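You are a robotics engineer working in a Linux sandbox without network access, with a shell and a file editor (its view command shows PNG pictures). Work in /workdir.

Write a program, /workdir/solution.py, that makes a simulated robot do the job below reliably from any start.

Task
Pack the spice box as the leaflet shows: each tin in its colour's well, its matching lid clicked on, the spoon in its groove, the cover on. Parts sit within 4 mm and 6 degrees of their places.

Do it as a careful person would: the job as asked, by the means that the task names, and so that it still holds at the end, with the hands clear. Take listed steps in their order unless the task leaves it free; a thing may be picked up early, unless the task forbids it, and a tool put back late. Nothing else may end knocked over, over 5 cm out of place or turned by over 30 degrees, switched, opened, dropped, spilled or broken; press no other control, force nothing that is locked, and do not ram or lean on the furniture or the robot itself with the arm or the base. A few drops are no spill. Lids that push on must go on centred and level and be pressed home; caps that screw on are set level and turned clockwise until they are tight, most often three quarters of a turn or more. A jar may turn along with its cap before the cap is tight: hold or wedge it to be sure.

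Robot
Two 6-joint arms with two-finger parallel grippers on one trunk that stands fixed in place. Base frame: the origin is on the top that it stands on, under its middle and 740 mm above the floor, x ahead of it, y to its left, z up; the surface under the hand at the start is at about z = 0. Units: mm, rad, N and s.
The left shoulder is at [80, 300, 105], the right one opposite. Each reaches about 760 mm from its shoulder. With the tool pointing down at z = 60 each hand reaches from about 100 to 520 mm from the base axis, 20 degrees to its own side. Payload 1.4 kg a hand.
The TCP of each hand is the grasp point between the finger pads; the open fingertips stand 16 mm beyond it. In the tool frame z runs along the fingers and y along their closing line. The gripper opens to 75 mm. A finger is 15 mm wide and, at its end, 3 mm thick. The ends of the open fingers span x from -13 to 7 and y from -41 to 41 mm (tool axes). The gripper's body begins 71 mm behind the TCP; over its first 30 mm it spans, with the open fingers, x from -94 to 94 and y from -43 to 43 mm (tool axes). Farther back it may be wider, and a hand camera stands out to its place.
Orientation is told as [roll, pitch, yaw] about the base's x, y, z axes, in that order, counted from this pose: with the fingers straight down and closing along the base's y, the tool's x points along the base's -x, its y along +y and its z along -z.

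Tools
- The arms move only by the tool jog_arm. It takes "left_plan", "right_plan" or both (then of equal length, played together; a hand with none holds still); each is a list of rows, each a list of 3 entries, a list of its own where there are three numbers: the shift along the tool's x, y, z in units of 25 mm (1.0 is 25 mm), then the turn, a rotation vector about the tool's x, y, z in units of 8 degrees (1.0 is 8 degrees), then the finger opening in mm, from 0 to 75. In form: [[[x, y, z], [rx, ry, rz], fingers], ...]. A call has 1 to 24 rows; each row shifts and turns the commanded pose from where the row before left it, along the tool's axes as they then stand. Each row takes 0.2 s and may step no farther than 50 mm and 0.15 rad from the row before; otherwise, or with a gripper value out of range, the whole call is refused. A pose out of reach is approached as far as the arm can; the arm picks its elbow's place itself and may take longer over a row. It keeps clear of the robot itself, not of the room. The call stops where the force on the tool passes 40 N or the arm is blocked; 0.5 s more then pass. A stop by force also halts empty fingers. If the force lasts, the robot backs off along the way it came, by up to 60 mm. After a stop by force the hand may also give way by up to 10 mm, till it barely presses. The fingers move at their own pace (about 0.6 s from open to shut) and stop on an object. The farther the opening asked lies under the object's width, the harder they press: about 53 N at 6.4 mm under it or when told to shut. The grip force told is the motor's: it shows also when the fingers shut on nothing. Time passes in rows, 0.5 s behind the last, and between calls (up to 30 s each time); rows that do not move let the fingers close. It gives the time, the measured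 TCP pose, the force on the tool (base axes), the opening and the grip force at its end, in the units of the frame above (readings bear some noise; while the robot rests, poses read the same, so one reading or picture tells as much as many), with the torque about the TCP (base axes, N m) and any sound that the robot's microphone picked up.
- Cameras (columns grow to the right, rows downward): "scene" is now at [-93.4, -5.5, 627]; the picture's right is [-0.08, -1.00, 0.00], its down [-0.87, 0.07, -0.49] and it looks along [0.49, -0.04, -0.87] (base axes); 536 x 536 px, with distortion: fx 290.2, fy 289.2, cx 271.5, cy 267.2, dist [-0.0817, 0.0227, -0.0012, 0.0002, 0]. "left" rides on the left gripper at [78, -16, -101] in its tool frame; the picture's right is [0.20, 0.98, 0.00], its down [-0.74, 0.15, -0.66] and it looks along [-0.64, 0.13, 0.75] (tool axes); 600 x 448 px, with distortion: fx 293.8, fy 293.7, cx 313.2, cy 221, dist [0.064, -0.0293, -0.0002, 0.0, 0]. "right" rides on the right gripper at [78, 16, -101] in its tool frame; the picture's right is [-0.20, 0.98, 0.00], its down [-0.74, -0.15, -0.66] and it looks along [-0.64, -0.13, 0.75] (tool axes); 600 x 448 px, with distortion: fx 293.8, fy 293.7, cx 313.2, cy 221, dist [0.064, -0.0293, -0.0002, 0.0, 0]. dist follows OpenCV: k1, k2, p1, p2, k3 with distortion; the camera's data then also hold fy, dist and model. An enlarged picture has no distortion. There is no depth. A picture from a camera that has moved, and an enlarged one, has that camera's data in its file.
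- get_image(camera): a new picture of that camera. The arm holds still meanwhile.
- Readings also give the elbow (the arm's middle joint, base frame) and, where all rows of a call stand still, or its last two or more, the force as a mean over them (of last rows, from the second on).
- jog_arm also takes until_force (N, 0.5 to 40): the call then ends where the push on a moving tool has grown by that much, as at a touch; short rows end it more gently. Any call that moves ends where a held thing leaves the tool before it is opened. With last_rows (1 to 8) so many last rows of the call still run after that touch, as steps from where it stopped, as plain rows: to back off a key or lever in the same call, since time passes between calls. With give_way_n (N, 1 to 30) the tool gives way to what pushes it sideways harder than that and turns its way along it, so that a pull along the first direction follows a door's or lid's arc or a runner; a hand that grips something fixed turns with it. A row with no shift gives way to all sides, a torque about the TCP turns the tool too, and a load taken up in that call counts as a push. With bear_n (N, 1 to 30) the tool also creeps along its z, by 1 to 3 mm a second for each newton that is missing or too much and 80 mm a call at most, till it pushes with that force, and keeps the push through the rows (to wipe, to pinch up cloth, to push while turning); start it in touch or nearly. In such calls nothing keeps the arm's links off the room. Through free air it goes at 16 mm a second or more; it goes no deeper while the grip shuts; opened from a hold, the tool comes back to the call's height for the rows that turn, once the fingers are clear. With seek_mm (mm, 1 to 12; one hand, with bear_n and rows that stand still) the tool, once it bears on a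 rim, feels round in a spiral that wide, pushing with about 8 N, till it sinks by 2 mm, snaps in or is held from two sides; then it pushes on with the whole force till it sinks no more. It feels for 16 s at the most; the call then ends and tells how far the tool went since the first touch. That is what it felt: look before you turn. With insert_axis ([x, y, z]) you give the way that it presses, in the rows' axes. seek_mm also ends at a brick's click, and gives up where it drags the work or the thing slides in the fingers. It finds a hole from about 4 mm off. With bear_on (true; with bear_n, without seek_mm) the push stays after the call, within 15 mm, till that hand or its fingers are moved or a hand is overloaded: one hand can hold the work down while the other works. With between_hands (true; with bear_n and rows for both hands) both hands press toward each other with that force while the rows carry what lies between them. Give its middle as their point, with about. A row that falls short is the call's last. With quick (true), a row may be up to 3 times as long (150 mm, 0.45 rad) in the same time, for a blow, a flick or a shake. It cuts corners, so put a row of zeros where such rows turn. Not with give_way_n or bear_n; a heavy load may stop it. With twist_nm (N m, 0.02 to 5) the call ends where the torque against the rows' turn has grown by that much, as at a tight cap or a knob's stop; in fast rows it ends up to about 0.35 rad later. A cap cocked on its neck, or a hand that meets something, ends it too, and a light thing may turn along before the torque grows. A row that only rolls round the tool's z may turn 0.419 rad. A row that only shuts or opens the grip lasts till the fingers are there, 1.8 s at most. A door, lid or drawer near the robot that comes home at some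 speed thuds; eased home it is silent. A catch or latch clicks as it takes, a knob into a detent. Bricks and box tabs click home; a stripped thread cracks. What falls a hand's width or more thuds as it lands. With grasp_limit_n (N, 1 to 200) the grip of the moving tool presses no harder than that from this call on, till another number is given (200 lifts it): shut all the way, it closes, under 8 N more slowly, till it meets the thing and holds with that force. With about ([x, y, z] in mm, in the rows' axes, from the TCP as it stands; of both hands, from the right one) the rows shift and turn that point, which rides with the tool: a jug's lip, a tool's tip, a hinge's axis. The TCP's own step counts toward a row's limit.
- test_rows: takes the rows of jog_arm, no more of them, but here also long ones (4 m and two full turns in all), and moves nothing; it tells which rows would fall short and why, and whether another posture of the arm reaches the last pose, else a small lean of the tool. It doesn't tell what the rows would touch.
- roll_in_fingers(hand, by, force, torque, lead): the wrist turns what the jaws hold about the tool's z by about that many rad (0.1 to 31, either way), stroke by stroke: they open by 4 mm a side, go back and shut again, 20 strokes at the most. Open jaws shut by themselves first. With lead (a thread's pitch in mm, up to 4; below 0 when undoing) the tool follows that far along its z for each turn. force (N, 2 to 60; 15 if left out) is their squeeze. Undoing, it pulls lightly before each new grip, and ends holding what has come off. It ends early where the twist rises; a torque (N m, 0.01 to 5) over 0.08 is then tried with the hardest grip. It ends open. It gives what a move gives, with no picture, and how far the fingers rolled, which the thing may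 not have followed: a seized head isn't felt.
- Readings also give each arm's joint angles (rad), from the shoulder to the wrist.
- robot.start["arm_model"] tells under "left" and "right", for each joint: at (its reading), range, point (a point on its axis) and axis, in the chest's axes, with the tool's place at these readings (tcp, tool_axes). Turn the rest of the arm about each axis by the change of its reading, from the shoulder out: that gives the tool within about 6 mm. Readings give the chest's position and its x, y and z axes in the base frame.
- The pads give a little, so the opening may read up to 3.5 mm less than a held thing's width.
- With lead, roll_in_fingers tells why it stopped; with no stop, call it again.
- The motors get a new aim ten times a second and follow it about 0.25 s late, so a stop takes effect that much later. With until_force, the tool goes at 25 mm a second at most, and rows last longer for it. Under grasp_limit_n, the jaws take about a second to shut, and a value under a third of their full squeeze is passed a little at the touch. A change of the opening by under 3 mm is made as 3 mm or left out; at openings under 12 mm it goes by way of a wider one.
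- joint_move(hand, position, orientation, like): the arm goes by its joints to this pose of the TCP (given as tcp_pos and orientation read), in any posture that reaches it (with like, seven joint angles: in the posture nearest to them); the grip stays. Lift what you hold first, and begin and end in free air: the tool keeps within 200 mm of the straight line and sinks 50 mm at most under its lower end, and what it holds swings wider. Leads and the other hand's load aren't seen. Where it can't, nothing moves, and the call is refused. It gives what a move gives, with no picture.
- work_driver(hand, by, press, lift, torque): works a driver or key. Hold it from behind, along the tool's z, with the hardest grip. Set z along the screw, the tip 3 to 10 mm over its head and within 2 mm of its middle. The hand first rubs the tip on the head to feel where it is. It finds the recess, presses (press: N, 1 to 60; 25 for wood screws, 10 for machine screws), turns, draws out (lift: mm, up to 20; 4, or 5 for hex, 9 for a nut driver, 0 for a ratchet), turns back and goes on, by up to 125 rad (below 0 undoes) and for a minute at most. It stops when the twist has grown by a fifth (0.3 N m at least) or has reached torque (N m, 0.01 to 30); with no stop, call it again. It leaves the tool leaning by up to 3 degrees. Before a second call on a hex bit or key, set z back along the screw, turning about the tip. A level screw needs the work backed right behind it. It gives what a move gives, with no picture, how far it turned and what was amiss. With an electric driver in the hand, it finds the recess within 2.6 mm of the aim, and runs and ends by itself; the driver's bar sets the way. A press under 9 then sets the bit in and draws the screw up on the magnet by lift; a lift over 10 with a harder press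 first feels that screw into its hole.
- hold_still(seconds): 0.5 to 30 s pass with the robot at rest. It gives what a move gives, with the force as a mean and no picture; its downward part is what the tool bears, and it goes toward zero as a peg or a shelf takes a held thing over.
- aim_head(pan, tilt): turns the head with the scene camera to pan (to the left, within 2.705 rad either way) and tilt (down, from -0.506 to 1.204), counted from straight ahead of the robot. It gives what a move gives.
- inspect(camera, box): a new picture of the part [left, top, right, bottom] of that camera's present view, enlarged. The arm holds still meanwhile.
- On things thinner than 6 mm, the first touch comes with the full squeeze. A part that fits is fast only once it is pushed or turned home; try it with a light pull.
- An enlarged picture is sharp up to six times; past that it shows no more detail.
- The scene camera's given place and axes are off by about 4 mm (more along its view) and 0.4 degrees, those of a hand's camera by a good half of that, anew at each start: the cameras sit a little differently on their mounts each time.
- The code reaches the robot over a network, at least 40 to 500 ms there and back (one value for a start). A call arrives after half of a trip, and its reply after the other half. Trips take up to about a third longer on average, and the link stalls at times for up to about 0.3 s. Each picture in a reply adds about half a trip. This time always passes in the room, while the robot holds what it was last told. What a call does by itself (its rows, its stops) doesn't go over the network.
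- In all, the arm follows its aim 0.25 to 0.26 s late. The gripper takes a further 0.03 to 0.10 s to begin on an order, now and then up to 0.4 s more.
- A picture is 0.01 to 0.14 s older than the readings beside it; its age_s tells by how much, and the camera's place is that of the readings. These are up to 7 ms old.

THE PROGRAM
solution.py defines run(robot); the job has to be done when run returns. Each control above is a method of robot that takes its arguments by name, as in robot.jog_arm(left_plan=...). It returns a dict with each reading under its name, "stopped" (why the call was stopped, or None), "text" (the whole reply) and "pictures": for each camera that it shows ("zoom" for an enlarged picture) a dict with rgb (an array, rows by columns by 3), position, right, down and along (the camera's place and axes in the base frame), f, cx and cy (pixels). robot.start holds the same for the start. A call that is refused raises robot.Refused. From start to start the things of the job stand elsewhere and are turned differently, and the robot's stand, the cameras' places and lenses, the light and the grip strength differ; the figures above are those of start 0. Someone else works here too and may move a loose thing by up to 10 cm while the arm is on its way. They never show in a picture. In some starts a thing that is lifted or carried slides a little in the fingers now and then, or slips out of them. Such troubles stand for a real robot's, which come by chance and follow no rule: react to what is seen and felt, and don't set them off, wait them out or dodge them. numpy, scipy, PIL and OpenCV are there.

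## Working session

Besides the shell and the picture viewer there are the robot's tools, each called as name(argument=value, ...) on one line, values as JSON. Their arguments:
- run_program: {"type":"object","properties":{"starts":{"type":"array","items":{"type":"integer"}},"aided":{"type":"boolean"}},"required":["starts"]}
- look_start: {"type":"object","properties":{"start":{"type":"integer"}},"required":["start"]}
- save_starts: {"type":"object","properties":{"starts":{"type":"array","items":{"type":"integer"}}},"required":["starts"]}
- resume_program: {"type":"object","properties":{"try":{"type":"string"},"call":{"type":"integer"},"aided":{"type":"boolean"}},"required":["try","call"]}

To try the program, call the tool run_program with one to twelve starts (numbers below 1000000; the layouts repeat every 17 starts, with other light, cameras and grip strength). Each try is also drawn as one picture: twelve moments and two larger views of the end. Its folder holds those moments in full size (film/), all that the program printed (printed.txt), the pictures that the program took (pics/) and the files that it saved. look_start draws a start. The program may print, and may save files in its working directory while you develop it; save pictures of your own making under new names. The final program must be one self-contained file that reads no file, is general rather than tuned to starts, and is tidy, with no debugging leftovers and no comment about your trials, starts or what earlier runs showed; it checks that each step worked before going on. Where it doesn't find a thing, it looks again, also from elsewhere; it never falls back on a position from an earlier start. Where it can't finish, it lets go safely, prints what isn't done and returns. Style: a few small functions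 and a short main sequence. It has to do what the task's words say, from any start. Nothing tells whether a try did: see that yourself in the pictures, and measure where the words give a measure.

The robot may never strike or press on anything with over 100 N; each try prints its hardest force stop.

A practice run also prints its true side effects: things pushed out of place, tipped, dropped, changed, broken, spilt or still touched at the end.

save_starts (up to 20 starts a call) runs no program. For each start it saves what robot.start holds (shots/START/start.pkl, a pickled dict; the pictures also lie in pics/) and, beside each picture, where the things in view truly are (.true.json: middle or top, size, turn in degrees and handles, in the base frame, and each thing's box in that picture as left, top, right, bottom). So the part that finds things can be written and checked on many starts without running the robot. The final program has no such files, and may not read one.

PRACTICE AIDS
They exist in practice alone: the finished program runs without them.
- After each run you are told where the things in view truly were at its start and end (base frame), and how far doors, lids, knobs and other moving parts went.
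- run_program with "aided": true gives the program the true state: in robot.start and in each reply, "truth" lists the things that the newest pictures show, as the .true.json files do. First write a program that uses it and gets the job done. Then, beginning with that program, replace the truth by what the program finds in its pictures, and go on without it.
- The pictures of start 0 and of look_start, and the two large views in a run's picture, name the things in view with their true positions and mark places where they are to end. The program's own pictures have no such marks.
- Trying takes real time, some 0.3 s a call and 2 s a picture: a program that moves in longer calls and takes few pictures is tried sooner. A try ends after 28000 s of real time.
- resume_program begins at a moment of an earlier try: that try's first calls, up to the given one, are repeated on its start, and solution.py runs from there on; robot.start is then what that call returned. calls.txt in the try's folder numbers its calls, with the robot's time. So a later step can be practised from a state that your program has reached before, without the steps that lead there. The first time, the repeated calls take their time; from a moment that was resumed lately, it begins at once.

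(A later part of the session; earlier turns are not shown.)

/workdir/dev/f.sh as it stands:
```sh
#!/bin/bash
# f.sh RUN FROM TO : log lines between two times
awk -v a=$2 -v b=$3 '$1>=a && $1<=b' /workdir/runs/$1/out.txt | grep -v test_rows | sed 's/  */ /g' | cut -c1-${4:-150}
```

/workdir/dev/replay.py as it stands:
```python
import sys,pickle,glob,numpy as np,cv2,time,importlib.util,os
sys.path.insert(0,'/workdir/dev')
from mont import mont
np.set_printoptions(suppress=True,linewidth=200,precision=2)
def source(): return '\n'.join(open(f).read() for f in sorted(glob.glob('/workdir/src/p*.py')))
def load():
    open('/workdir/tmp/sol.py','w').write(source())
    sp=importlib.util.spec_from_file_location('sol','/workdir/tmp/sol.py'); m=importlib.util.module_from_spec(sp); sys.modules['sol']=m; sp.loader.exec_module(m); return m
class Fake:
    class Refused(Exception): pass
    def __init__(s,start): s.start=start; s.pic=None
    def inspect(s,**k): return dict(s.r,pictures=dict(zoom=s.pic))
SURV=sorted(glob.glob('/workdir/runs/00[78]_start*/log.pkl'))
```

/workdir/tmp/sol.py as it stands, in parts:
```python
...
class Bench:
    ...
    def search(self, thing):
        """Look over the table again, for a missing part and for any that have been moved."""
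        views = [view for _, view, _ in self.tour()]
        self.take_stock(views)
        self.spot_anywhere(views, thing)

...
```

```bash
cd /workdir && dev/f.sh 030_start127 225 325 | grep -E "press|look_at_load|TROUBLE|  pick|let_go yaw" | cut -c1-135; echo; dev/f.sh 030_start123 255 295 | cut -c1-135;  echo; dev/f.sh 030_start123 632 650 220 | grep -v fit
```

```text
 226.9 #167 fit look_at_load black lid v59 0.94/80 sc0.66 d [ 0.6 -0.1 0.3] [-0.9 -0.9 0.3] at [412.8 -61.9 22. ]
 230.2 #170 fit look_at_load black lid v60 0.91/78 sc0.48 d [ 0.3 -0. 0.1] [ 0.2 -0.3 -0.5] at [452.6 105.2 80.5]
 231.7 #172 fit look_at_load black lid v61 0.91/78 sc0.33 d [-0.2 0.3 0. ] [ 0.1 0.3 -2.1] at [455.9 106.8 60.7]
 232.9 #174 fit look_at_load black lid v62 0.89/76 sc0.28 d [ 0.4 -0. -0.7] [ 0. -0.1 0.1] at [459.6 107.6 50.1]
 234.2 #176 fit look_at_load black lid v63 0.90/77 sc0.38 d [ 0.3 -0.2 -0.2] [-0.1 0.1 0.7] at [458.3 106.7 48.8]
 235.5 #177 press_home from [-3.7 2. 14.6 0.3 0.5 -0. ]
 237.1 #178 move l press_home [453.4 109. 64.9] err [ 0.1 -0. 5.9] [-0.2 0.1 -0. ] F [0.2, 0.6, 7.7] w 14.00
 238.8 #179 press 10 d [-1. 0.2 -1.1] [ 0. 0.2 -0. ] F [-0.5, -0.1, 8.8] w 14.00 
 240.6 #180 press 18 d [-1.5 0. -2.1] [ 0.1 0.3 -0.1] F [0.4, -0.3, 15.8] w 14.00 
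 242.2 #181 press 24 d [-2.6 0. -2.7] [ 0.1 0.3 -0.1] F [0.4, 0.6, 18.9] w 14.00 
 243.7 #182 press 29 d [-0.9 0.2 -2.8] [ 0. -0. -0.] F [0.6, -0.3, 25.9] w 14.00 
 245.1 #183 press 33 d [-1.2 -0.4 -5. ] [-0. 0.2 -0. ] F [1.1, 0.6, 26.3] w 14.00 
 246.3 #184 press 36 d [-0.4 -0.1 -1.1] [-0.1 -0.2 -0. ] F [-0.5, 0.3, 31.1] w 14.00 
 247.7 #185 move l press_home [446.2 108.8 55.9] err [ 5.3 -1.2 13.8] [-1. -2.2 0.1] F [0.2, -0.5, 2.1] w 14.00
 248.9 #187 fit look_at_load black lid v64 0.90/75 sc0.38 d [ 0.7 -0.1 -0. ] [-0.5 -1.2 0.2] at [458.6 107.3 62.4]
 250.3 #189 fit look_at_load black lid v65 0.90/77 sc0.37 d [ 0.3 -0.1 -0.2] [ 0.3 -0.3 -0.8] at [458.1 108.1 61. ]
 251.6 #191 fit look_at_load black lid v66 0.91/77 sc0.34 d [-1. -0.5 -1.3] [-0.2 0.4 -1.4] at [454.3 106.3 46.9]
 252.9 #193 fit look_at_load black lid v67 0.89/76 sc0.29 d [0.2 0.3 0.1] [ 0.2 -0.3 0.9] at [458.4 105.5 54.4]
 254.2 #194 press_home from [-2.1 1. 12.9 0.1 0.3 -0.1]
 255.8 #195 move l press_home [453. 107.8 65. ] err [-1.4 0.3 6.5] [ 0.3 0.3 -0.1] F [0.5, 0.6, 6.7] w 14.00
 257.4 #196 press 10 d [-1.3 0.9 -1.4] [0.1 0.3 0. ] F [-0.7, 0.3, 5.8] w 14.00 
 259.1 #197 press 18 d [-1.3 0.6 -2.5] [-0.1 0.2 -0. ] F [-1.0, 1.0, 15.0] w 14.00 
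 260.7 #198 press 24 d [-0.6 0.4 -1.7] [0.1 0.1 0. ] F [-1.2, 0.6, 20.9] w 14.00 
 262.1 #199 press 29 d [-1.6 0.2 -2.8] [ 0.1 0.2 -0.1] F [-0.3, 0.4, 24.9] w 14.00 
 263.6 #200 press 33 d [-1.4 -0.3 -5.4] [ 0.1 0.3 -0.1] F [-0.5, -0.9, 27.2] w 14.00 
 264.8 #201 press 36 d [-0.3 -0.5 -1.5] [-0.1 -0.2 -0. ] F [-0.9, 1.4, 32.7] w 14.00 
 266.3 #202 move l press_home [445.5 109.2 56.3] err [ 4.9 -1.1 14.1] [-0.8 -2.2 0.2] F [-1.6, 2.0, 6.0] w 14.00
 267.3 #204 fit look_at_load black lid v68 0.87/74 sc0.29 d [-0.2 -0.6 0.6] [-0.1 -0.5 -0.3] at [454.9 106.7 58.2]
 267.3 #204 press_home from [-1. 0.3 19.9 0.1 -0.1 -0.3]
 269.6 #205 move l press_home [452.9 108. 64.4] err [-0.5 0.3 7.1] [ 0. -0.1 -0. ] F [-0.1, 0.6, 6.8] w 14.00
 271.2 #206 press 10 d [-0.6 0.7 -1.6] [-0. 0. -0.1] F [-0.8, -0.4, 9.5] w 14.00 
 273.1 #207 press 18 d [-1.8 -0. -2.2] [ 0.2 0.2 -0.1] F [0.5, -0.3, 14.8] w 14.00 
 274.7 #208 press 24 d [-1.7 1.1 -3.2] [ 0.1 0.3 -0. ] F [0.6, 0.4, 20.3] w 14.00 
 276.1 #209 press 29 d [-1.3 -0.4 -1.8] [-0. -0.2 -0.1] F [-0.8, 0.4, 25.7] w 14.00 
 277.5 #210 press 33 d [-0.9 0.5 -5. ] [0.2 0.4 0.1] F [0.4, -1.1, 25.4] w 14.00 
 278.7 #211 press 36 d [ 0. 0.4 -1.4] [-0.1 -0.1 -0. ] F [-1.4, -0.4, 30.3] w 14.00 
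 280.5 #212 move l press_home [446.4 110.3 56.3] err [ 4.8 -1.6 14.4] [-1.1 -2.2 0. ] F [-2.5, 0.4, 5.0] w 14.00
 281.5 #213 TROUBLE the black lid does not go home
 285.8 #217 fit look_at_load black lid v69 0.93/80 sc0.64 d [ 0.3 -0.3 -0.4] [-0.5 0. -1.2] at [197.9 -41.3 41.4]
 289.0 #219 let_go yaw -62 lean 17 roll -0 in box [-265.3 -130.2 -42.5] F [0.2, 1.8, 9.0]
 299.0 #232 fit look_at_load black lid v73 0.92/79 sc0.64 d [ 0.1 0.4 -0.2] [ 0.3 -0. -0.6] at [195.5 -42.8 24. ]
 302.5 #235 fit look_at_load black lid v74 0.92/79 sc0.43 d [ 0.4 0. -0. ] [ 0.1 -0.2 1.5] at [457.1 105.7 81.3]
 303.9 #237 fit look_at_load black lid v75 0.89/76 sc0.29 d [-0.1 0.1 0. ] [ 0. 0.2 -2.6] at [455.6 106.6 55.5]
 305.2 #239 fit look_at_load black lid v76 0.90/77 sc0.35 d [ 0.3 -0.2 -0.5] [-0.1 -0.1 -0.1] at [456.1 107.5 49. ]
 305.2 #239 press_home from [-0.8 -0.4 10.4 -0. 0.1 -0.4]
 307.1 #240 move l press_home [453.5 109.8 64.7] err [ 1.3 -1.1 3.1] [-0.2 -0.4 -0. ] F [0.3, 0.0, -0.3] w 14.00
 308.9 #241 press 10 d [-1.6 0.3 -3.1] [ 0.1 0.3 -0.1] F [1.1, -1.0, 7.0] w 14.00 
 310.8 #242 press 18 d [-1.8 0. -3.4] [ 0.1 0.5 -0. ] F [0.2, -0.7, 16.5] w 14.00 snap
 311.8 #243 move l press_home [451.8 108.9 61.4] err [2.3 0.1 3.9] [-0.2 -0.6 0.2] F [-2.9, 0.1, 0.4] w 14.00
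 311.8 #243 let_go yaw -24 lean 21 roll -1 in box [ 0.6 -0.8 -2.4] F [-2.9, 0.1, 0.4]
 323.7 #258 fit look_at_load yellow lid v80 0.93/81 sc0.56 d [-0.8 0.7 0. ] [ 0.6 1. -3.2] at [208. 171.3 26.7]

 255.0 #190 move r travel [ 300. -310. 200.] err [ 0.9 1.6 -2.1] [-0.2 0.4 0.4] F [-0.2, -1.3, 0.1] w 74.80
 255.0 #191 spot cover[410, -232, -2]
 255.0 #191 spot red lid[524, 286, -7] black lid[485, -78, -9] yellow lid[219, 204, -3] brown tin[347, 368, -2] white tin[445, -387, -2
 255.0 #191 fit support red lid v58 0.82/56 sc0.53 d [ 1.9 -0.2 -2.2] [ -2.4 -11. 0.6] at [523.7 284.2 6. ]
 255.0 #191 fit support red lid v58 0.91/49 sc0.55 d [ 2.7 -1.6 -1.8] [-2. -8.8 0.2] at [523.2 282.7 -2.5]
 255.0 #191 fit support red lid v60 0.75/92 sc0.92 d [ 2.6 1.3 -6.6] [ 1. -8.4 0.6] at [524.4 285.7 1.7]
 255.0 #191 fit support red lid v60 0.99/101 sc0.92 d [ 3.4 1.3 -6.1] [ 0.6 -7.1 0.5] at [524. 285.7 -6.8]
 255.0 #191 fit support red lid v61 0.70/44 sc0.64 d [ 3.4 -0.8 -5.5] [-0.4 -5.4 0.3] at [525.2 283.5 2.8]
 255.0 #191 fit support red lid v61 0.95/52 sc0.62 d [ 2.2 -0.5 -3.4] [ 1.3 -6.2 1.2] at [522.8 283.9 -4.1]
 255.0 #191 fit support red lid v62 0.67/82 sc0.51 d [ 5.9 3.2 -5.2] [ 0.7 -1.8 -0.8] at [527.7 287.6 3.1]
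 255.0 #191 fit support red lid v62 0.75/77 sc0.51 d [ 7.3 3.4 -7.5] [ 0.7 -7.8 -0. ] at [527.9 287.7 -8.2]
 255.0 #191 fit support red lid v63 0.83/59 sc0.61 d [ 2.3 -1.8 -2.4] [-10.1 -3.3 1.7] at [524.2 282.6 5.8]
 255.0 #191 fit support red lid v63 0.80/48 sc0.58 d [ 1.1 -3.7 -2.9] [-1. -4.9 -0.1] at [521.7 280.7 -3.6]
 255.0 #191 anywhere red lid mid [521.7 284.4 7.2] axis [0.1 0. 1. ] tilt 8 views 55-73
 286.3 #192 move r travel [ 300. -310. 200.] err [-0. -0.2 -1.9] [-0.1 0.4 -0.1] F [1.0, 0.3, -0.7] w 74.80
 286.3 #193 pick left red lid [520.2 284.5 28.9] yaw -1 lean 12 roll -0
 288.8 #194 move l travel [520.2 284.5 73.9] err [0.4 1.3 1.7] [ 0.2 -0.2 -0. ] F [-2.4, 0.8, -1.5] w 39.70
 288.8 #195 fit look_at red lid v74 0.96/98 sc0.72 d [ 2.4 -2.4 -4.7] [ 0.6 -7.1 0.1] at [523. 282. -5.4]
 288.8 #195 fit support red lid v74 0.75/92 sc0.72 d [-0.1 0. 0.1] [-0.3 -0.2 0.8] at [523.1 281.9 3.7]
 288.8 #195 fit support red lid v74 0.95/97 sc0.72 d [-0.1 -0. 0.1] [-0.1 -0.1 0.8] at [523. 282. -5.3]
 290.0 #196 move l pick [520.6 282. 49.3] err [-0.5 0.8 0.6] [-0.2 -0.1 0.1] F [2.2, 0.7, 1.0] w 39.70
 290.0 #197 fit look_at red lid v75 0.96/98 sc0.78 d [ 0.1 -0.6 0.6] [-0.3 -0.1 -0.6] at [523.1 281.4 -4.8]
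 290.0 #197 fit support red lid v75 0.75/92 sc0.78 d [-0.1 -0. 0.1] [-0. 0.2 -0. ] at [523.1 281.4 4.3]
 290.0 #197 fit support red lid v75 0.96/98 sc0.78 d [-0. 0. 0.] [-0.1 -0. -0.2] at [523.1 281.4 -4.7]
 291.3 #198 move l pick [520.6 281.5 25. ] err [0.2 1. 4.8] [-0. -0.5 0.2] F [0.4, -0.6, -1.0] w 39.70
 291.3 #199 fit look_at red lid v76 0.96/90 sc0.66 d [0.1 0.7 0.1] [ 0.3 -0. 0.7] at [523.2 282.1 -4.6]
 291.3 #199 fit support red lid v76 0.78/88 sc0.67 d [ 0. 0. -0.] [-0.2 0. 0.2] at [523.3 282.1 4.4]
 291.3 #199 fit support red lid v76 0.96/91 sc0.66 d [-0. -0. -0.] [-0.1 0. 0.3] at [523.2 282.1 -4.6]
 292.4 #200 move l pick [520.7 282.1 25.1] err [-0.9 0.6 -0.4] [0.1 0.3 0. ] F [-0.6, -0.1, 1.3] w 39.70
 294.3 #202 move l pick [520. 282.7 49.9] err [-1.6 1. -1.7] [0. 0.6 0.1] F [-2.0, -0.3, -1.7] w 13.90
 294.3 #203 fit look_at_load red lid v77 0.95/79 sc0.51 d [ 3.5 -0.2 1.3] [ 0.2 -7.8 0.7] at [521.8 283.5 19.9]
 294.3 #203 seat red lid
 294.3 #203 TROUBLE the red lid can't be brought to its seat as it is held

 640.6 #563 move r travel [ 149.9 -370.6 90.1] err [ 3.5 -0.9 -0.6] [-0.7 -0.8 -0.1] F [1.6, 1.0, 0.6] w 64.10
 641.8 #565 move r pick [ 152.4 -366.5 72.6] err [ 2.2 -0.2 -1.7] [0.2 0.1 0.1] F [-0.3, 0.0, 1.9] w 64.10
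 642.9 #567 move r pick [ 152.7 -366.9 47.9] err [ 1.9 -2.9 1. ] [-0.3 -0.5 -0.3] F [0.9, -0.1, 0.6] w 64.10
 643.9 #569 > jog_arm {} {'right hand out of reach, approached as far as the arm can': "row 1 (row 1: the arm would meet the robot's body; short by 3.0 mm and 0.035 rad)"}
 643.9 #569 move r pick [ 153.2 -367.8 48. ] err [ 1.5 -1.4 -0.1] [-0.4 -0.3 -0.6] F [-0.6, -0.4, 0.0] w 64.10
 643.9 #569 TROUBLE the arm was stopped at the orange tin
 643.9 #569 == advance orange tin [ 152.3 -370. 5.5]
 643.9 #628 pick right orange tin [ 154.8 -371.9 47.9] yaw -60 lean -11 roll -2
```

```bash
cd /workdir && python dev/show.py 030_start128 186 187 189 203; cat > tmp/lidst.py <<'E'
import glob,re,numpy as np
rows=[]
num=lambda s:np.array(s.replace(',',' ').split(),float)
for d in sorted(glob.glob('/workdir/runs/0[23]*')):
    if int(d.split('/')[-1][:3])<21: continue
    try: L=[l for l in open(d+'/out.txt') if 'test_rows' not in l]
    except: continue
    name=None
    for i,l in enumerate(L):
        m=re.search(r'  seat (.*)',l)
        if m: name=m[1].strip(); k=0
        if 'press_home from' in l and 'lid' in name:
            m=re.search(r'err \[(.*?)\].*F \[(.*?)\]',L[i+1]); k+=1
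            if not m: continue
            j=i+2; snap=0; 
            while ' press ' in L[j] or '> jog' in L[j]:
                if 'snap' in L[j] and ' press ' in L[j] and not snap: snap=int(re.search(r'press (\d+)',L[j])[1])
                j+=1
            rows.append((d[-12:],name,k,num(re.search(r'\[(.*)\]',l)[1])[:2],num(m[1]),num(m[2])[2],snap))
print(len(rows),'first tries',sum(r[2]==1 for r in rows),'failed',sum(r[2]==1 and not r[-1] for r in rows))
for r in rows:
    if not r[-1]: print(*r)
ok=[r for r in rows if r[-1]]
print('ok z',np.percentile([r[4][2] for r in ok],[5,50,75,90,97,100]),'F',np.percentile([r[5] for r in ok],[5,50,75,90,97,100]),'snap',np.unique([r[-1] for r in ok],return_counts=True))
print('ok xy mean/std',np.mean([r[4][:2] for r in ok],0),np.std([r[4][:2] for r in ok],0))
for r in ok:
    if r[4][2]>5.5: print('  ',*r)
E
python tmp/lidst.py
```

```text
246 first tries 237 failed 8
021_start106 blue lid 1 [-0.8  2. ] [0.4 1.2 8.1] 3.5 0
021_start110 black lid 1 [-0.3  0. ] [-0.6  1.4  6.6] 7.2 0
022_start112 orange lid 1 [ 0.2 -0.1] [-0.1 -1.3  8.5] 9.4 0
024_start121 red lid 1 [ 0.3 -0.5] [ 0.8 -0.1  7.9] 3.5 0
024_start121 green lid 1 [-0.9  0.3] [0.4 0.6 8.7] 5.8 0
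028_start107 red lid 1 [ 0.3 -0.6] [-0.2 -0.6  7.8] 3.4 0
030_start127 black lid 1 [-3.7  2. ] [ 0.1 -0.   5.9] 7.7 0
030_start127 black lid 2 [-2.1  1. ] [-1.4  0.3  6.5] 6.7 0
030_start127 black lid 3 [-1.   0.3] [-0.5  0.3  7.1] 6.8 0
030_start129 brown lid 1 [-0.9  0.9] [0.1 0.3 8.1] 7.3 0
ok z [1.9  3.   3.4  3.7  6.49 7.4 ] F [0.675 4.25  5.4   6.3   7.185 9.   ] snap (array([10, 18, 24, 29, 33]), array([  2, 125, 106,   2,   1]))
ok xy mean/std [ 1.30805085 -0.56864407] [0.65585597 0.69143662]
   021_start101 yellow lid 1 [-0.8 -0.5] [ 2.2 -0.1  6.2] 1.2 24
   021_start101 orange lid 1 [0.3 1.2] [ 0.3 -0.5  7.2] 4.8 24
   021_start106 red lid 1 [-0.1  0.3] [2.3 0.3 6.7] 1.5 18
   021_start110 black lid 2 [ 0.2 -0.8] [3.7 0.4 6.6] 1.8 10
   021_start110 brown lid 1 [0.2 0.9] [ 0.4 -0.5  5.8] 1.0 24
   023_start111 purple lid 1 [-1.2  0.1] [ 2.7 -0.   7.3] 7.7 18
   023_start113 purple lid 1 [ 0.  -0.2] [ 1.3 -0.7  6.1] 9.0 18
   024_start116 black lid 1 [0.1 1.2] [ 0.9 -1.6  7.4] 1.3 18
   024_start120 white lid 1 [-0.4 -1.3] [-0.4 -0.7  7.2] 7.2 33
   030_start123 red lid 1 [ 2.4 -1.6] [ 1.2 -1.2  6.2] 0.6 24
   030_start126 green lid 1 [0.8 0.6] [ 1.3 -0.6  6.5] 5.4 24
   030_start126 orange lid 1 [-0.  -0.8] [ 1.5 -0.6  6.3] 8.6 18
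   030_start129 white lid 1 [-0.  -0.7] [ 1.2 -0.8  7.2] 2.5 24
```

View /workdir/tmp/a.png

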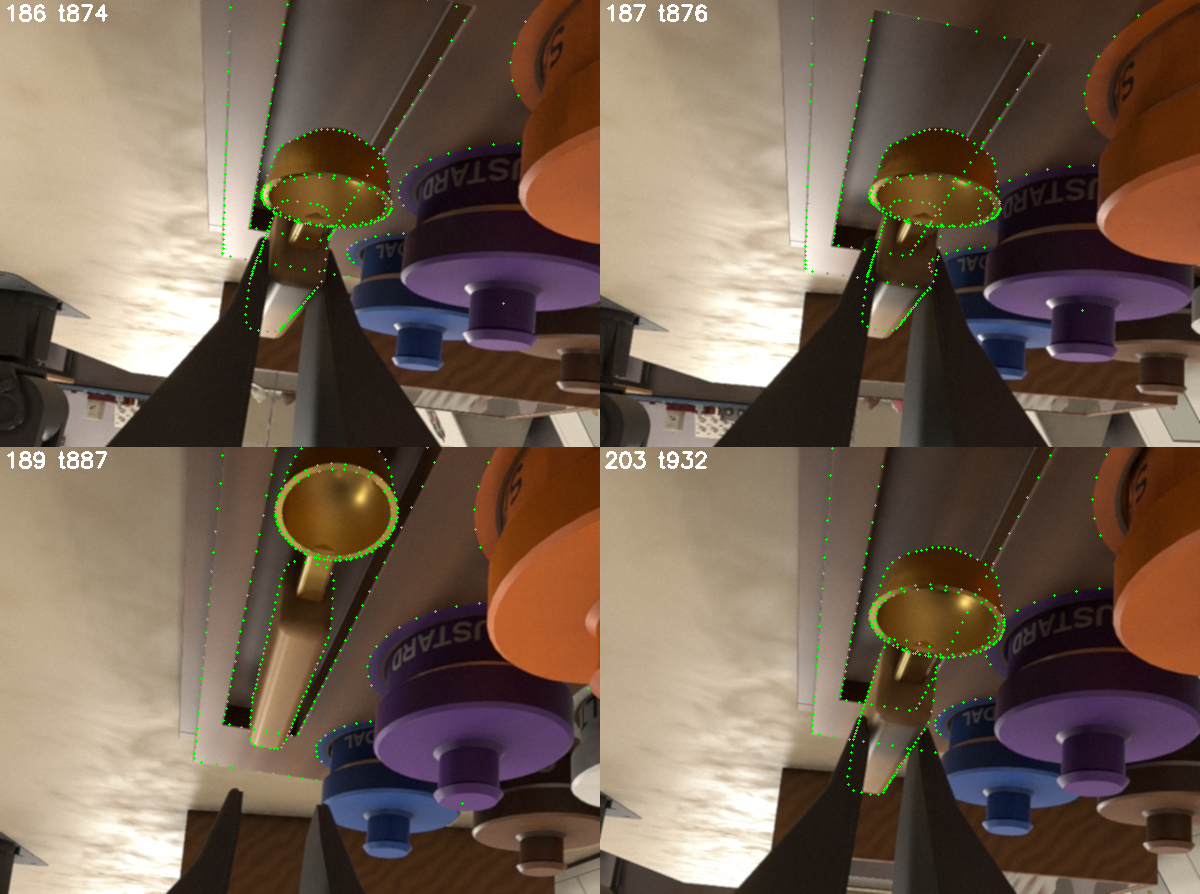

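```bash
cd /workdir && ls && cat dev/build.sh && wc -l src/* && cat src/p1* src/p2*
```

```text
__pycache__
dev
pics
runs
shots
solution.py
src
src_v1
src_v2
src_v3
src_v4
src_v5
src_v6a
src_v6b
src_v6c
src_v7
start0
tmp
#!/bin/bash
# build.sh [experiment.py]  -> solution.py with the development wrappers;  build.sh final -> the plain program
cd /workdir
if [ "$1" = final ]; then python -c "import sys;sys.path.insert(0,'dev');import replay;open('solution.py','w').write(replay.source())"
else python -c "import sys;sys.path.insert(0,'dev');import replay;open('solution.py','w').write(replay.source())"; cat $1 dev/tail.py >> solution.py </dev/null; fi
python -m py_compile solution.py && wc -l solution.py
  154 src/p1_base.py
  272 src/p2_models.py
  253 src/p3_vision.py
  209 src/p4_arm.py
  422 src/p5_task.py
 1310 total
"""Pack the spice box: tins, lids, spoon and cover, in the leaflet's order.

Lengths are in mm and poses are 4 x 4 matrices in the base frame. The hand cameras find each
thing by fitting a model of it, and the box itself serves to calibrate both arms.
"""
from collections import namedtuple
from contextlib import suppress
from copy import copy
from functools import partial
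from itertools import chain, islice, product

import cv2
import numpy as np
from numpy.linalg import inv, norm
from scipy.ndimage import maximum_filter1d, minimum_filter1d
from scipy.optimize import least_squares
from scipy.spatial.transform import Rotation

UP = np.array([0.0, 0.0, 1.0])
FINGERS_DOWN = np.diag([-1.0, 1.0, -1.0])


class Trouble(Exception):
    """A step did not work."""


# ---------------------------------------------------------------- geometry

def turn(vector):
    return cv2.Rodrigues(np.asarray(vector, float))[0]


def frame(position=(0, 0, 0), rotation=np.eye(3)):
    pose = np.eye(4)
    pose[:3, :3], pose[:3, 3] = rotation, position
    return pose


def position(pose):
    return pose[..., :3, 3]


def upright(position, yaw=0.0):
    return frame(position, turn(UP * yaw))


def carry(pose, points):
    """Points given in the frame of a pose, or of each of many."""
    origin = position(pose)[:, None] if pose.ndim > 2 else position(pose)
    return np.asarray(points, float) @ np.swapaxes(pose[..., :3, :3], -1, -2) + origin


def gap(a, b):
    """The shift and the rotation vector that lead from pose a to pose b."""
    return np.r_[b[:3, 3] - a[:3, 3], Rotation.from_matrix(b[:3, :3] @ a[:3, :3].T).as_rotvec()]


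def nudge(pose, step):
    return frame(pose[:3, 3] + step[:3], turn(step[3:]) @ pose[:3, :3])


def nudges(steps):
    """The poses that rows of shift and rotation vector stand for."""
    poses = np.tile(np.eye(4), (len(steps), 1, 1))
    poses[:, :3, :3], poses[:, :3, 3] = Rotation.from_rotvec(steps[:, 3:]).as_matrix(), steps[:, :3]
    return poses


def tipped(height, yaw, roll, pitch=0):
    """A turn about the point at this height; angles in degrees."""
    return frame(UP * height, Rotation.from_euler("xyz", [roll, pitch, yaw], degrees=True).as_matrix()) @ frame(-UP * height)


def between(a, b, stride, angle):
    """Poses from just after a up to b, at most stride and angle apart."""
    way = gap(a, b)
    count = int(max(norm(way[:3]) / stride, norm(way[3:]) / angle)) + 1
    return [nudge(a, way * k / count) for k in range(1, count + 1)]


def raised(pose, height):
    return frame(UP * height) @ pose


def drawn_up(hand, height):
    """A hand's pose raised within the plane of its fingers."""
    way = UP - hand[2, 1] * hand[:3, 1]
    return frame(way * height / way[2]) @ hand


def level(pose):
    return upright(position(pose), heading(pose[:3, 0]))


def heading(vector):
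    return np.arctan2(vector[1], vector[0])


def unit(vectors):
    return vectors / (norm(vectors, axis=-1, keepdims=True) + 1e-9)


def arc(radius, z, count, start=0, end=360, centre=(0, 0)):
    """Rows of point and tangent along a level circle, from one angle in degrees to the other."""
    angle = np.radians(start + (end - start) * (np.arange(count) + 0.5) / count)
    outward = np.c_[np.cos(angle), np.sin(angle), 0 * angle]
    return np.c_[radius * outward + [*centre, z], np.sign(end - start) * np.cross(UP, outward)]


def line(a, b, count):
    """Rows of point and tangent along a straight line."""
    span = np.subtract(b, a)
    return np.c_[a + np.outer((np.arange(count) + 0.5) / count, span), np.tile(unit(span), (count, 1))]


def loop(corners, spacing):
    """Rows of point and tangent round a polygon."""
    sides = zip(corners, np.roll(corners, -1, axis=0))
    return np.vstack([line(a, b, int(norm(b - a) / spacing) + 1) for a, b in sides])


def rectangle(x, y, z, spacing, centre=0):
    return loop(np.array([(centre - x, -y, z), (centre + x, -y, z), (centre + x, y, z), (centre - x, y, z)], float), spacing)


def silhouette(points, eye, spacing):
    """The outline of a convex solid as seen from eye."""
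    ahead = unit(points.mean(0) - eye)
    right = unit(np.cross(ahead, [0.001, 0, 1]))
    local = (points - eye) @ np.transpose([right, np.cross(right, ahead), ahead])
    corners = cv2.convexHull(np.float32(local[:, :2] / np.maximum(local[:, 2:], 5)), returnPoints=False)
    return loop(points[corners.ravel()], spacing)


def block(xs, ys, zs):
    return np.array([(x, y, z) for x in xs for y in ys for z in zs], float)


def lathe(*rings, centre=(0, 0)):
    """Points on a round solid, given as (radius, z) pairs."""
    return np.vstack([arc(radius, z, 32, centre=centre)[:, :3] for radius, z in rings])


def hand_pose(position, yaw, lean, roll=0):
    """A tool pose with the fingers leaning toward yaw; angles in degrees."""
    rotation = Rotation.from_euler("xyz", [roll, -lean, yaw], degrees=True).as_matrix()
    return frame(position, rotation @ FINGERS_DOWN)


def hand_angles(pose):
    """The yaw, lean and roll of a tool pose, in degrees."""
    return Rotation.from_matrix(pose[:3, :3] @ FINGERS_DOWN).as_euler("xyz", degrees=True)[::-1] * [1, -1, 1]


# ---------------------------------------------------------------- the things

# Paints are multiples of the table's colour. For each set: faces that look up, walls, the spice.
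SETS = {
    "red": ((1.0, 0.35, 0.38), (0.62, 0.22, 0.21), (0.62, 0.25, 0.25)),
    "black": ((0.34, 0.35, 0.4), (0.22, 0.21, 0.2), (0.22, 0.22, 0.25)),
    "yellow": ((1.2, 1.12, 0.5), (0.86, 0.78, 0.3), (0.82, 0.66, 0.25)),
    "brown": ((0.7, 0.54, 0.48), (0.48, 0.36, 0.3), (0.43, 0.37, 0.31)),
    "white": ((1.45, 1.57, 1.85), (0.75, 0.78, 0.87), (1.05, 1.14, 1.33)),
    "green": ((0.37, 0.72, 0.47), (0.3, 0.53, 0.37), (0.56, 0.7, 0.48)),
    "blue": ((0.37, 0.59, 1.22), (0.26, 0.42, 0.8), (0.66, 0.68, 0.71)),
    "purple": ((0.58, 0.42, 1.05), (0.38, 0.27, 0.6), (0.29, 0.25, 0.3)),
    "orange": ((1.2, 0.68, 0.33), (0.66, 0.41, 0.21), (0.64, 0.38, 0.25)),
}
PAINT = {"table": (1, 1, 1), "wood": (0.81, 0.63, 0.56), "finger": (0.3, 0.33, 0.38),
         "brass": (1.0, 0.83, 0.45), "handle": (0.98, 0.83, 0.63), "frame": (0.62, 0.47, 0.39)}
PAINT.update({colour + part: paint for colour in SETS for part, paint in zip(("", " wall", " spice"), SETS[colour])})

# The leaflet fills the box row by row, from the back.
ROWS = (("red", "black", "yellow"), ("brown", "white", "green"), ("blue", "purple", "orange"))
WELLS = {colour: (77 - 60 * i, 60 * j - 60) for i, row in enumerate(ROWS) for j, colour in enumerate(row)}


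def sides(radius, low, high, count):
    """The outline of an upright cylinder's wall, seen from -x."""
    x, y = -0.14 * radius, 0.99 * radius
    return np.r_[line((x, -y, low), (x, -y, high), count), line((x, y, high), (x, y, low), count)]


def moved(model, pose):
    return {paint: np.c_[carry(pose, edges[:, :3]), edges[:, 3:] @ pose[:3, :3].T] for paint, edges in model.items()}


# A way to take a thing: the roll that brings that side up, the fingertips' height and the thing's width
# there, the opening, and how much farther the fingers must reach when they lie across it.
Grip = namedtuple("Grip", "roll height width opening overlap")


class Thing:
    """Anything on the table. Its model(eye) maps each paint to edges that have this paint on their left."""

    colour = None
    shape = ()  # upright blocks: half length, half width, corner radius, height
    middle = 0  # the height of its middle
    turns = [(0, 0)]  # the yaws and rolls, in degrees, at which it looks different as it stands
    tumbles = []  # and as it may lie after a fall
    doubles = []  # the other poses in which it has much the same outline
    rocks = []  # the rolls and pitches from which it falls upright
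    rests = [(0, 0)]  # and those at which it lies still
    spins = [0]  # the turns at which it may be set down
    yaws = range(0, 360, 10)  # the sides from which it can be taken
    grips = []
    twists = [(0, 0)]  # how far askew, in yaw and roll, the fingers may close on it
    leans = (20, 15, 25, 10, 30, 5)  # the hand's leans that let its camera guide it into its seat
    doubt = 0.35  # a lower score is no sighting
    zoom = 2  # how far a close picture of it may be enlarged
    weight = 0.3  # N
    pushes = (6,)  # the forces, in N, with which it is pressed home
    slack = 12  # how far the fingers open to let it go
    play = 5  # how far from its seat it may seem to be

    def __init__(self, name, mark=None, seat=None):
        self.name, self.mark, self.seat = name, mark, seat  # seat is its place in the box
        self.pose, self.packed = None, False
        self.last, self.guesses = np.array([350, 0, 0]), []  # where it was last seen or held, and has been sought since

    @property
    def tilted(self):
        return self.pose[2, 2] < 0.97

    @property
    def grip(self):
        """The way to take it from the side that is up."""
        return max(self.grips, key=lambda grip: (self.pose @ tipped(0, 0, grip.roll))[2, 2])

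    @property
    def pinched(self):
        """Where the fingers take it, in its own frame."""
        return tipped(self.middle, 0, self.grip.roll) @ frame(UP * self.grip.height)

    @property
    def handle(self):
        """The same as a level pose in the base frame."""
        return level(self.pose @ self.pinched)

    def lose(self, why):
        """End the present attempt; the next one begins with a look over the table."""
        self.pose = None
        raise Trouble(f"the {self.name} {why}")

    def solids(self, pose):
        ring = arc(1, 0, 16)[:, :3]
        return [carry(pose, np.vstack([ring * radius + np.sign(ring) * [x - radius, y - radius, 0] + UP * z for z in (0, height)]))
                for x, y, radius, height in self.shape]

    def opaque(self, pose):
        return self.solids(pose)

    def bottom(self, pose):
        return np.vstack(self.solids(pose))[:, 2].min()

    def distance(self, points):
        local, nearest = carry(inv(self.pose), points), np.inf
        for x, y, radius, height in self.shape:
            beyond = abs(local[..., :2]) - [x - radius, y - radius]
            aside = norm(np.maximum(beyond, 0), axis=-1) + np.minimum(beyond.max(-1), 0) - radius
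            nearest = np.minimum(nearest, np.maximum(aside, local[..., 2] - height))
        return nearest

    def grasps(self, lean):
        """Pairs of a hand pose in its frame, and of its pose in the hand once the fingers have shut."""
        tips, pinched = frame(UP * (self.grip.overlap * np.sin(np.radians(lean)) ** 2 - FINGER[0][0])), self.pinched
        for yaw, twist in product(self.yaws, self.twists):
            hand, askew = hand_pose((0, 0, 0), yaw, lean) @ tips, Rotation.from_euler("zx", twist, degrees=True).as_matrix()
            yield pinched @ frame(rotation=askew) @ hand, inv(pinched @ hand)

    def resting(self, places):
        """Lists of poses in which it may be left at these places, the most helpful first."""
        def all_round(angles):
            poses = [tipped(0, yaw, *tilt) for tilt in angles for yaw in range(0, 360, 30)]
            return [place @ raised(pose, -self.bottom(pose)) for pose in poses for place in places[:2]]

        return [places + all_round(self.rocks if self.tilted else [])] + [all_round([rest]) for rest in self.rests]


class Post(Thing):
    """A part of the robot that stands on the table."""

    def __init__(self, position, radius, height):
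        super().__init__("robot")
        self.pose, self.shape = upright(position * [1, 1, 0]), [(radius, radius, radius, height)]


class Leaflet(Thing):
    """The leaflet leans back on its stand, before the wall. Its origin is its lower left corner."""

    slope, span = np.array([0.47, 0, 0.88]), np.array([0, -422, 0])

    def model(self, eye):
        edge = 160 * self.slope
        return {"white": np.r_[line(edge, (0, 0, 0), 16), line((0, 0, 0), self.span, 24), line(self.span, self.span + edge, 16)]}

    def distance(self, points):
        x, y, z = np.moveaxis(carry(inv(self.pose), points), -1, 0)
        board = np.max([z * self.slope[0] - x * self.slope[2], y, self.span[1] - y], axis=0)
        return np.minimum(board, 200 - x) - 8


class Tin(Thing):
    shape, spins, marks = [(22, 22, 22, 40)], range(0, 360, 10), arc(22, 11, 5, 130, 230)[:, :3]
    middle, tumbles, rocks, rests = 20, list(product(range(0, 360, 20), (25, 50, 75, 90))), [(25, 0)], [(90, 0)]
    grips, depth, doubt = [Grip(0, 30, 42.5, 64, 10)], 20, 0.22

    def __init__(self, colour):
        super().__init__(colour + " tin", colour + " wall", upright((*WELLS[colour], 8)))
        self.colour = colour

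    def model(self, eye):
        model = {self.name: arc(22, 40, 16, 105, 255)}
        if eye[2] > 55:
            model = {self.colour + " spice": arc(21, 40, 48), self.name: arc(21, 35.1, 12, -60, 60)}
        if eye[2] < -15:  # no spice may show in its bottom
            model[self.colour + " spice"] = arc(20.5, 0, 32)
        if self.packed:
            model |= {self.mark: np.r_[arc(22.1, 30.8, 24, 255, 105), sides(22.1, 22, 30, 4)], "steel": sides(22, 32, 40, 4)}
        else:
            label = np.r_[arc(22.1, 7, 20, 105, 255), arc(22.1, 30.8, 20, 255, 105), sides(22.1, 9, 29, 8)]
            model |= {self.mark: label, "steel": arc(22, 1.4, 16, 115, 245)}
        return moved(model, upright((0, 0, 0), heading(-eye)))


class Lid(Thing):
    shape, spins, marks = [(25, 25, 25, 10), (9, 9, 9, 24)], range(0, 360, 10), arc(15, 10, 5)[:, :3]
    middle, tumbles, rocks, rests = 8, list(product(range(0, 360, 30), (20, 45))), [(20, 0), (60, 0)], [(140, 0)]
    doubles = [tipped(4.5, 0, 180)]
    grips, depth, pushes = [Grip(0, 17, 14, 40, 0), Grip(180, 8, 49, 70, 10)], 7, (10, 18, 24, 29, 33, 36)

    def __init__(self, colour):
        super().__init__(colour + " lid", colour, upright((*WELLS[colour], 41)))
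        self.colour = colour

    def model(self, eye):
        """From below it looks the same, but for a hollow in place of the knob."""
        below = eye[2] < 4.5
        model = {self.colour + " wall": np.r_[arc(25, -0.5, 32, 100, 260), sides(25, 1, 8, 3)], self.mark: arc(24.5, 9.3, 32, -90, 90),
                 "rims": arc(25, 8.6, 20, 110, 250), "inner": arc(22.5, 9, 32) if below else arc(7.1, 24, 12)}
        return moved(model, tipped(4.5, np.degrees(heading(-eye)), 180 * below))


class Spoon(Thing):
    shape, turns, yaws, leans = [(51, 9, 9, 19)], list(product(range(0, 360, 6), [0])), [0, 180], (35, 40, 45)
    middle, tumbles = 9, list(product(range(0, 360, 8), (-90, 90)))
    rocks, rests = [(0, -45)], [(0, 0), (90, 0), (-90, 0), (90, -45), (-90, -45), (180, 0)]
    doubles = [tipped(9.5, 0, roll) for roll in (90, 180, 270)]
    twists = [(yaw, roll) for yaw in range(-30, 31, 10) for roll in range(-30, 31, 10)]
    grips = [Grip(0, 13.5, 14, 34, 0), Grip(90, 11, 16, 40, 0), Grip(-90, 11, 16, 40, 0), Grip(180, 12, 14, 34, 0)]
    marks, depth, pushes, slack, play = [(0, 0, 17)], 8, (), 6, 2.8

    def __init__(self):
        super().__init__("spoon", "handle", upright((-92, 0, 20), -np.pi / 2))

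    def model(self, eye):
        handle = block((-12.8, 47.8), (-2.8, 2.8), (3.2, 15.8))[:, None] + 3.2 * unit(block(*[(-1, 0, 1)] * 3))
        bowl = lathe((11, 10.8), (9.5, 3.7), (5, 0), centre=(-40, 0))
        rims = [(10, 10.8), (11, 10.8)] if eye[2] > 0 else [(5, 0)]
        return {"handle": silhouette(handle.reshape(-1, 3), eye, 3), "brass": silhouette(bowl, eye, 2),
                "inner": np.vstack([arc(*rim, 30, centre=(-40, 0)) for rim in rims])}


class Cover(Thing):
    shape, turns, leans = [(121, 104, 2, 55), (13, 13, 13, 80)], list(product(range(0, 180, 3), [0])), (20, 25, 15)
    middle, spins, marks = 28, [0, 180], [(0, 0, 80)]
    grips, depth, doubt, zoom, weight = [Grip(0, 64, 23, 50, 0)], 13, 0.28, 1, 4.2

    def __init__(self):
        super().__init__("cover", "brass", upright((0, 0, 15)))

    def opaque(self, pose):
        """The knob and the four walls; the top is glass."""
        walls = [block((x * 115, x * 121), (-104, 104), (0, 55)) for x in (-1, 1)] + [block((-121, 121), (y * 98, y * 104), (0, 55)) for y in (-1, 1)]
        return [carry(pose, solid) for solid in (*walls, lathe((13, 52), (13, 80)))]

    def model(self, eye):
        facing = np.degrees(heading(eye))
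        knob = np.r_[silhouette(lathe((12.5, 74), (12.5, 77.3), (10.9, 80)), eye, 3), arc(12.9, 55, 24, facing - 110, facing + 110)]
        return {"frame": silhouette(block((-121, 121), (-104, 104), (0, 55)), eye, 10), "wood": rectangle(115, -98, 55, 10), "brass": knob}


class Box(Thing):
    shape = [(121, 104, 2, 28)]

    def __init__(self):
        super().__init__("box")
        self.contents = []

    def model(self, eye):
        """The rims of the block, the groove and the wells, as far as the contents leave them in sight."""
        model = {colour: arc(27.8, 28, 36, centre=well) for colour, well in WELLS.items() if colour != "brown"}
        model["rims"] = np.vstack([rectangle(113.6, 96.7, 28, 6), rectangle(13, 57.5, 28, 5, -92)]
                                  + [arc(22.8, 28, 18, centre=well) for well in WELLS.values()])
        for part in self.contents:
            for paint, edges in model.items():
                rays = edges[:, None, :3] + unit(eye - edges[:, None, :3]) * np.arange(2, 70, 5)[:, None]
                model[paint] = edges[part.distance(carry(self.pose, rays)).min(1) > 0]
        return {paint: edges for paint, edges in model.items() if len(edges)}

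    def patches(self):
        """Points at which each well's colour shows from afar. Brown does not show on the wood."""
        lidded = [part.colour for part in self.contents if isinstance(part, Lid)]
        return {colour: arc(*((20, 51) if colour in lidded else (26, 28)), 9, centre=well)
                for colour, well in WELLS.items() if colour != "brown"}


FINGER = ((13, -9, 1.6), (-13, -28, 6.3), (-48, -49, 20.5), (-75, -94, 25))  # z, far edge's x, thickness


def finger_model(opening):
    edges = []
    for side in (-1, 1):
        outer = [(7.8, side * (opening / 2 + thickness), z) for z, _, thickness in FINGER[2::-1]]
        inner = [(far, side * opening / 2, z) for z, far, _ in FINGER[:3]]
        edges += [line(*pair[::side], 10) for corners in (outer, inner) for pair in zip(corners, corners[1:])]
    return {"finger": np.vstack(edges)}


def finger_solids(opening):
    """Corner points of convex pieces that cover the fingers and the gripper's body."""
    solids = [[(x, y, z) for x in (-94, 12) for y in (-65, 65) for z in (-62, -85)]]
    for side in (-1, 1):
        slices = [[(x, side * (opening / 2 + y), z) for x in (8, far) for y in (0, thickness)] for z, far, thickness in FINGER]
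        solids += [a + b for a, b in zip(slices, slices[1:])]
    return np.array(solids, float)
```

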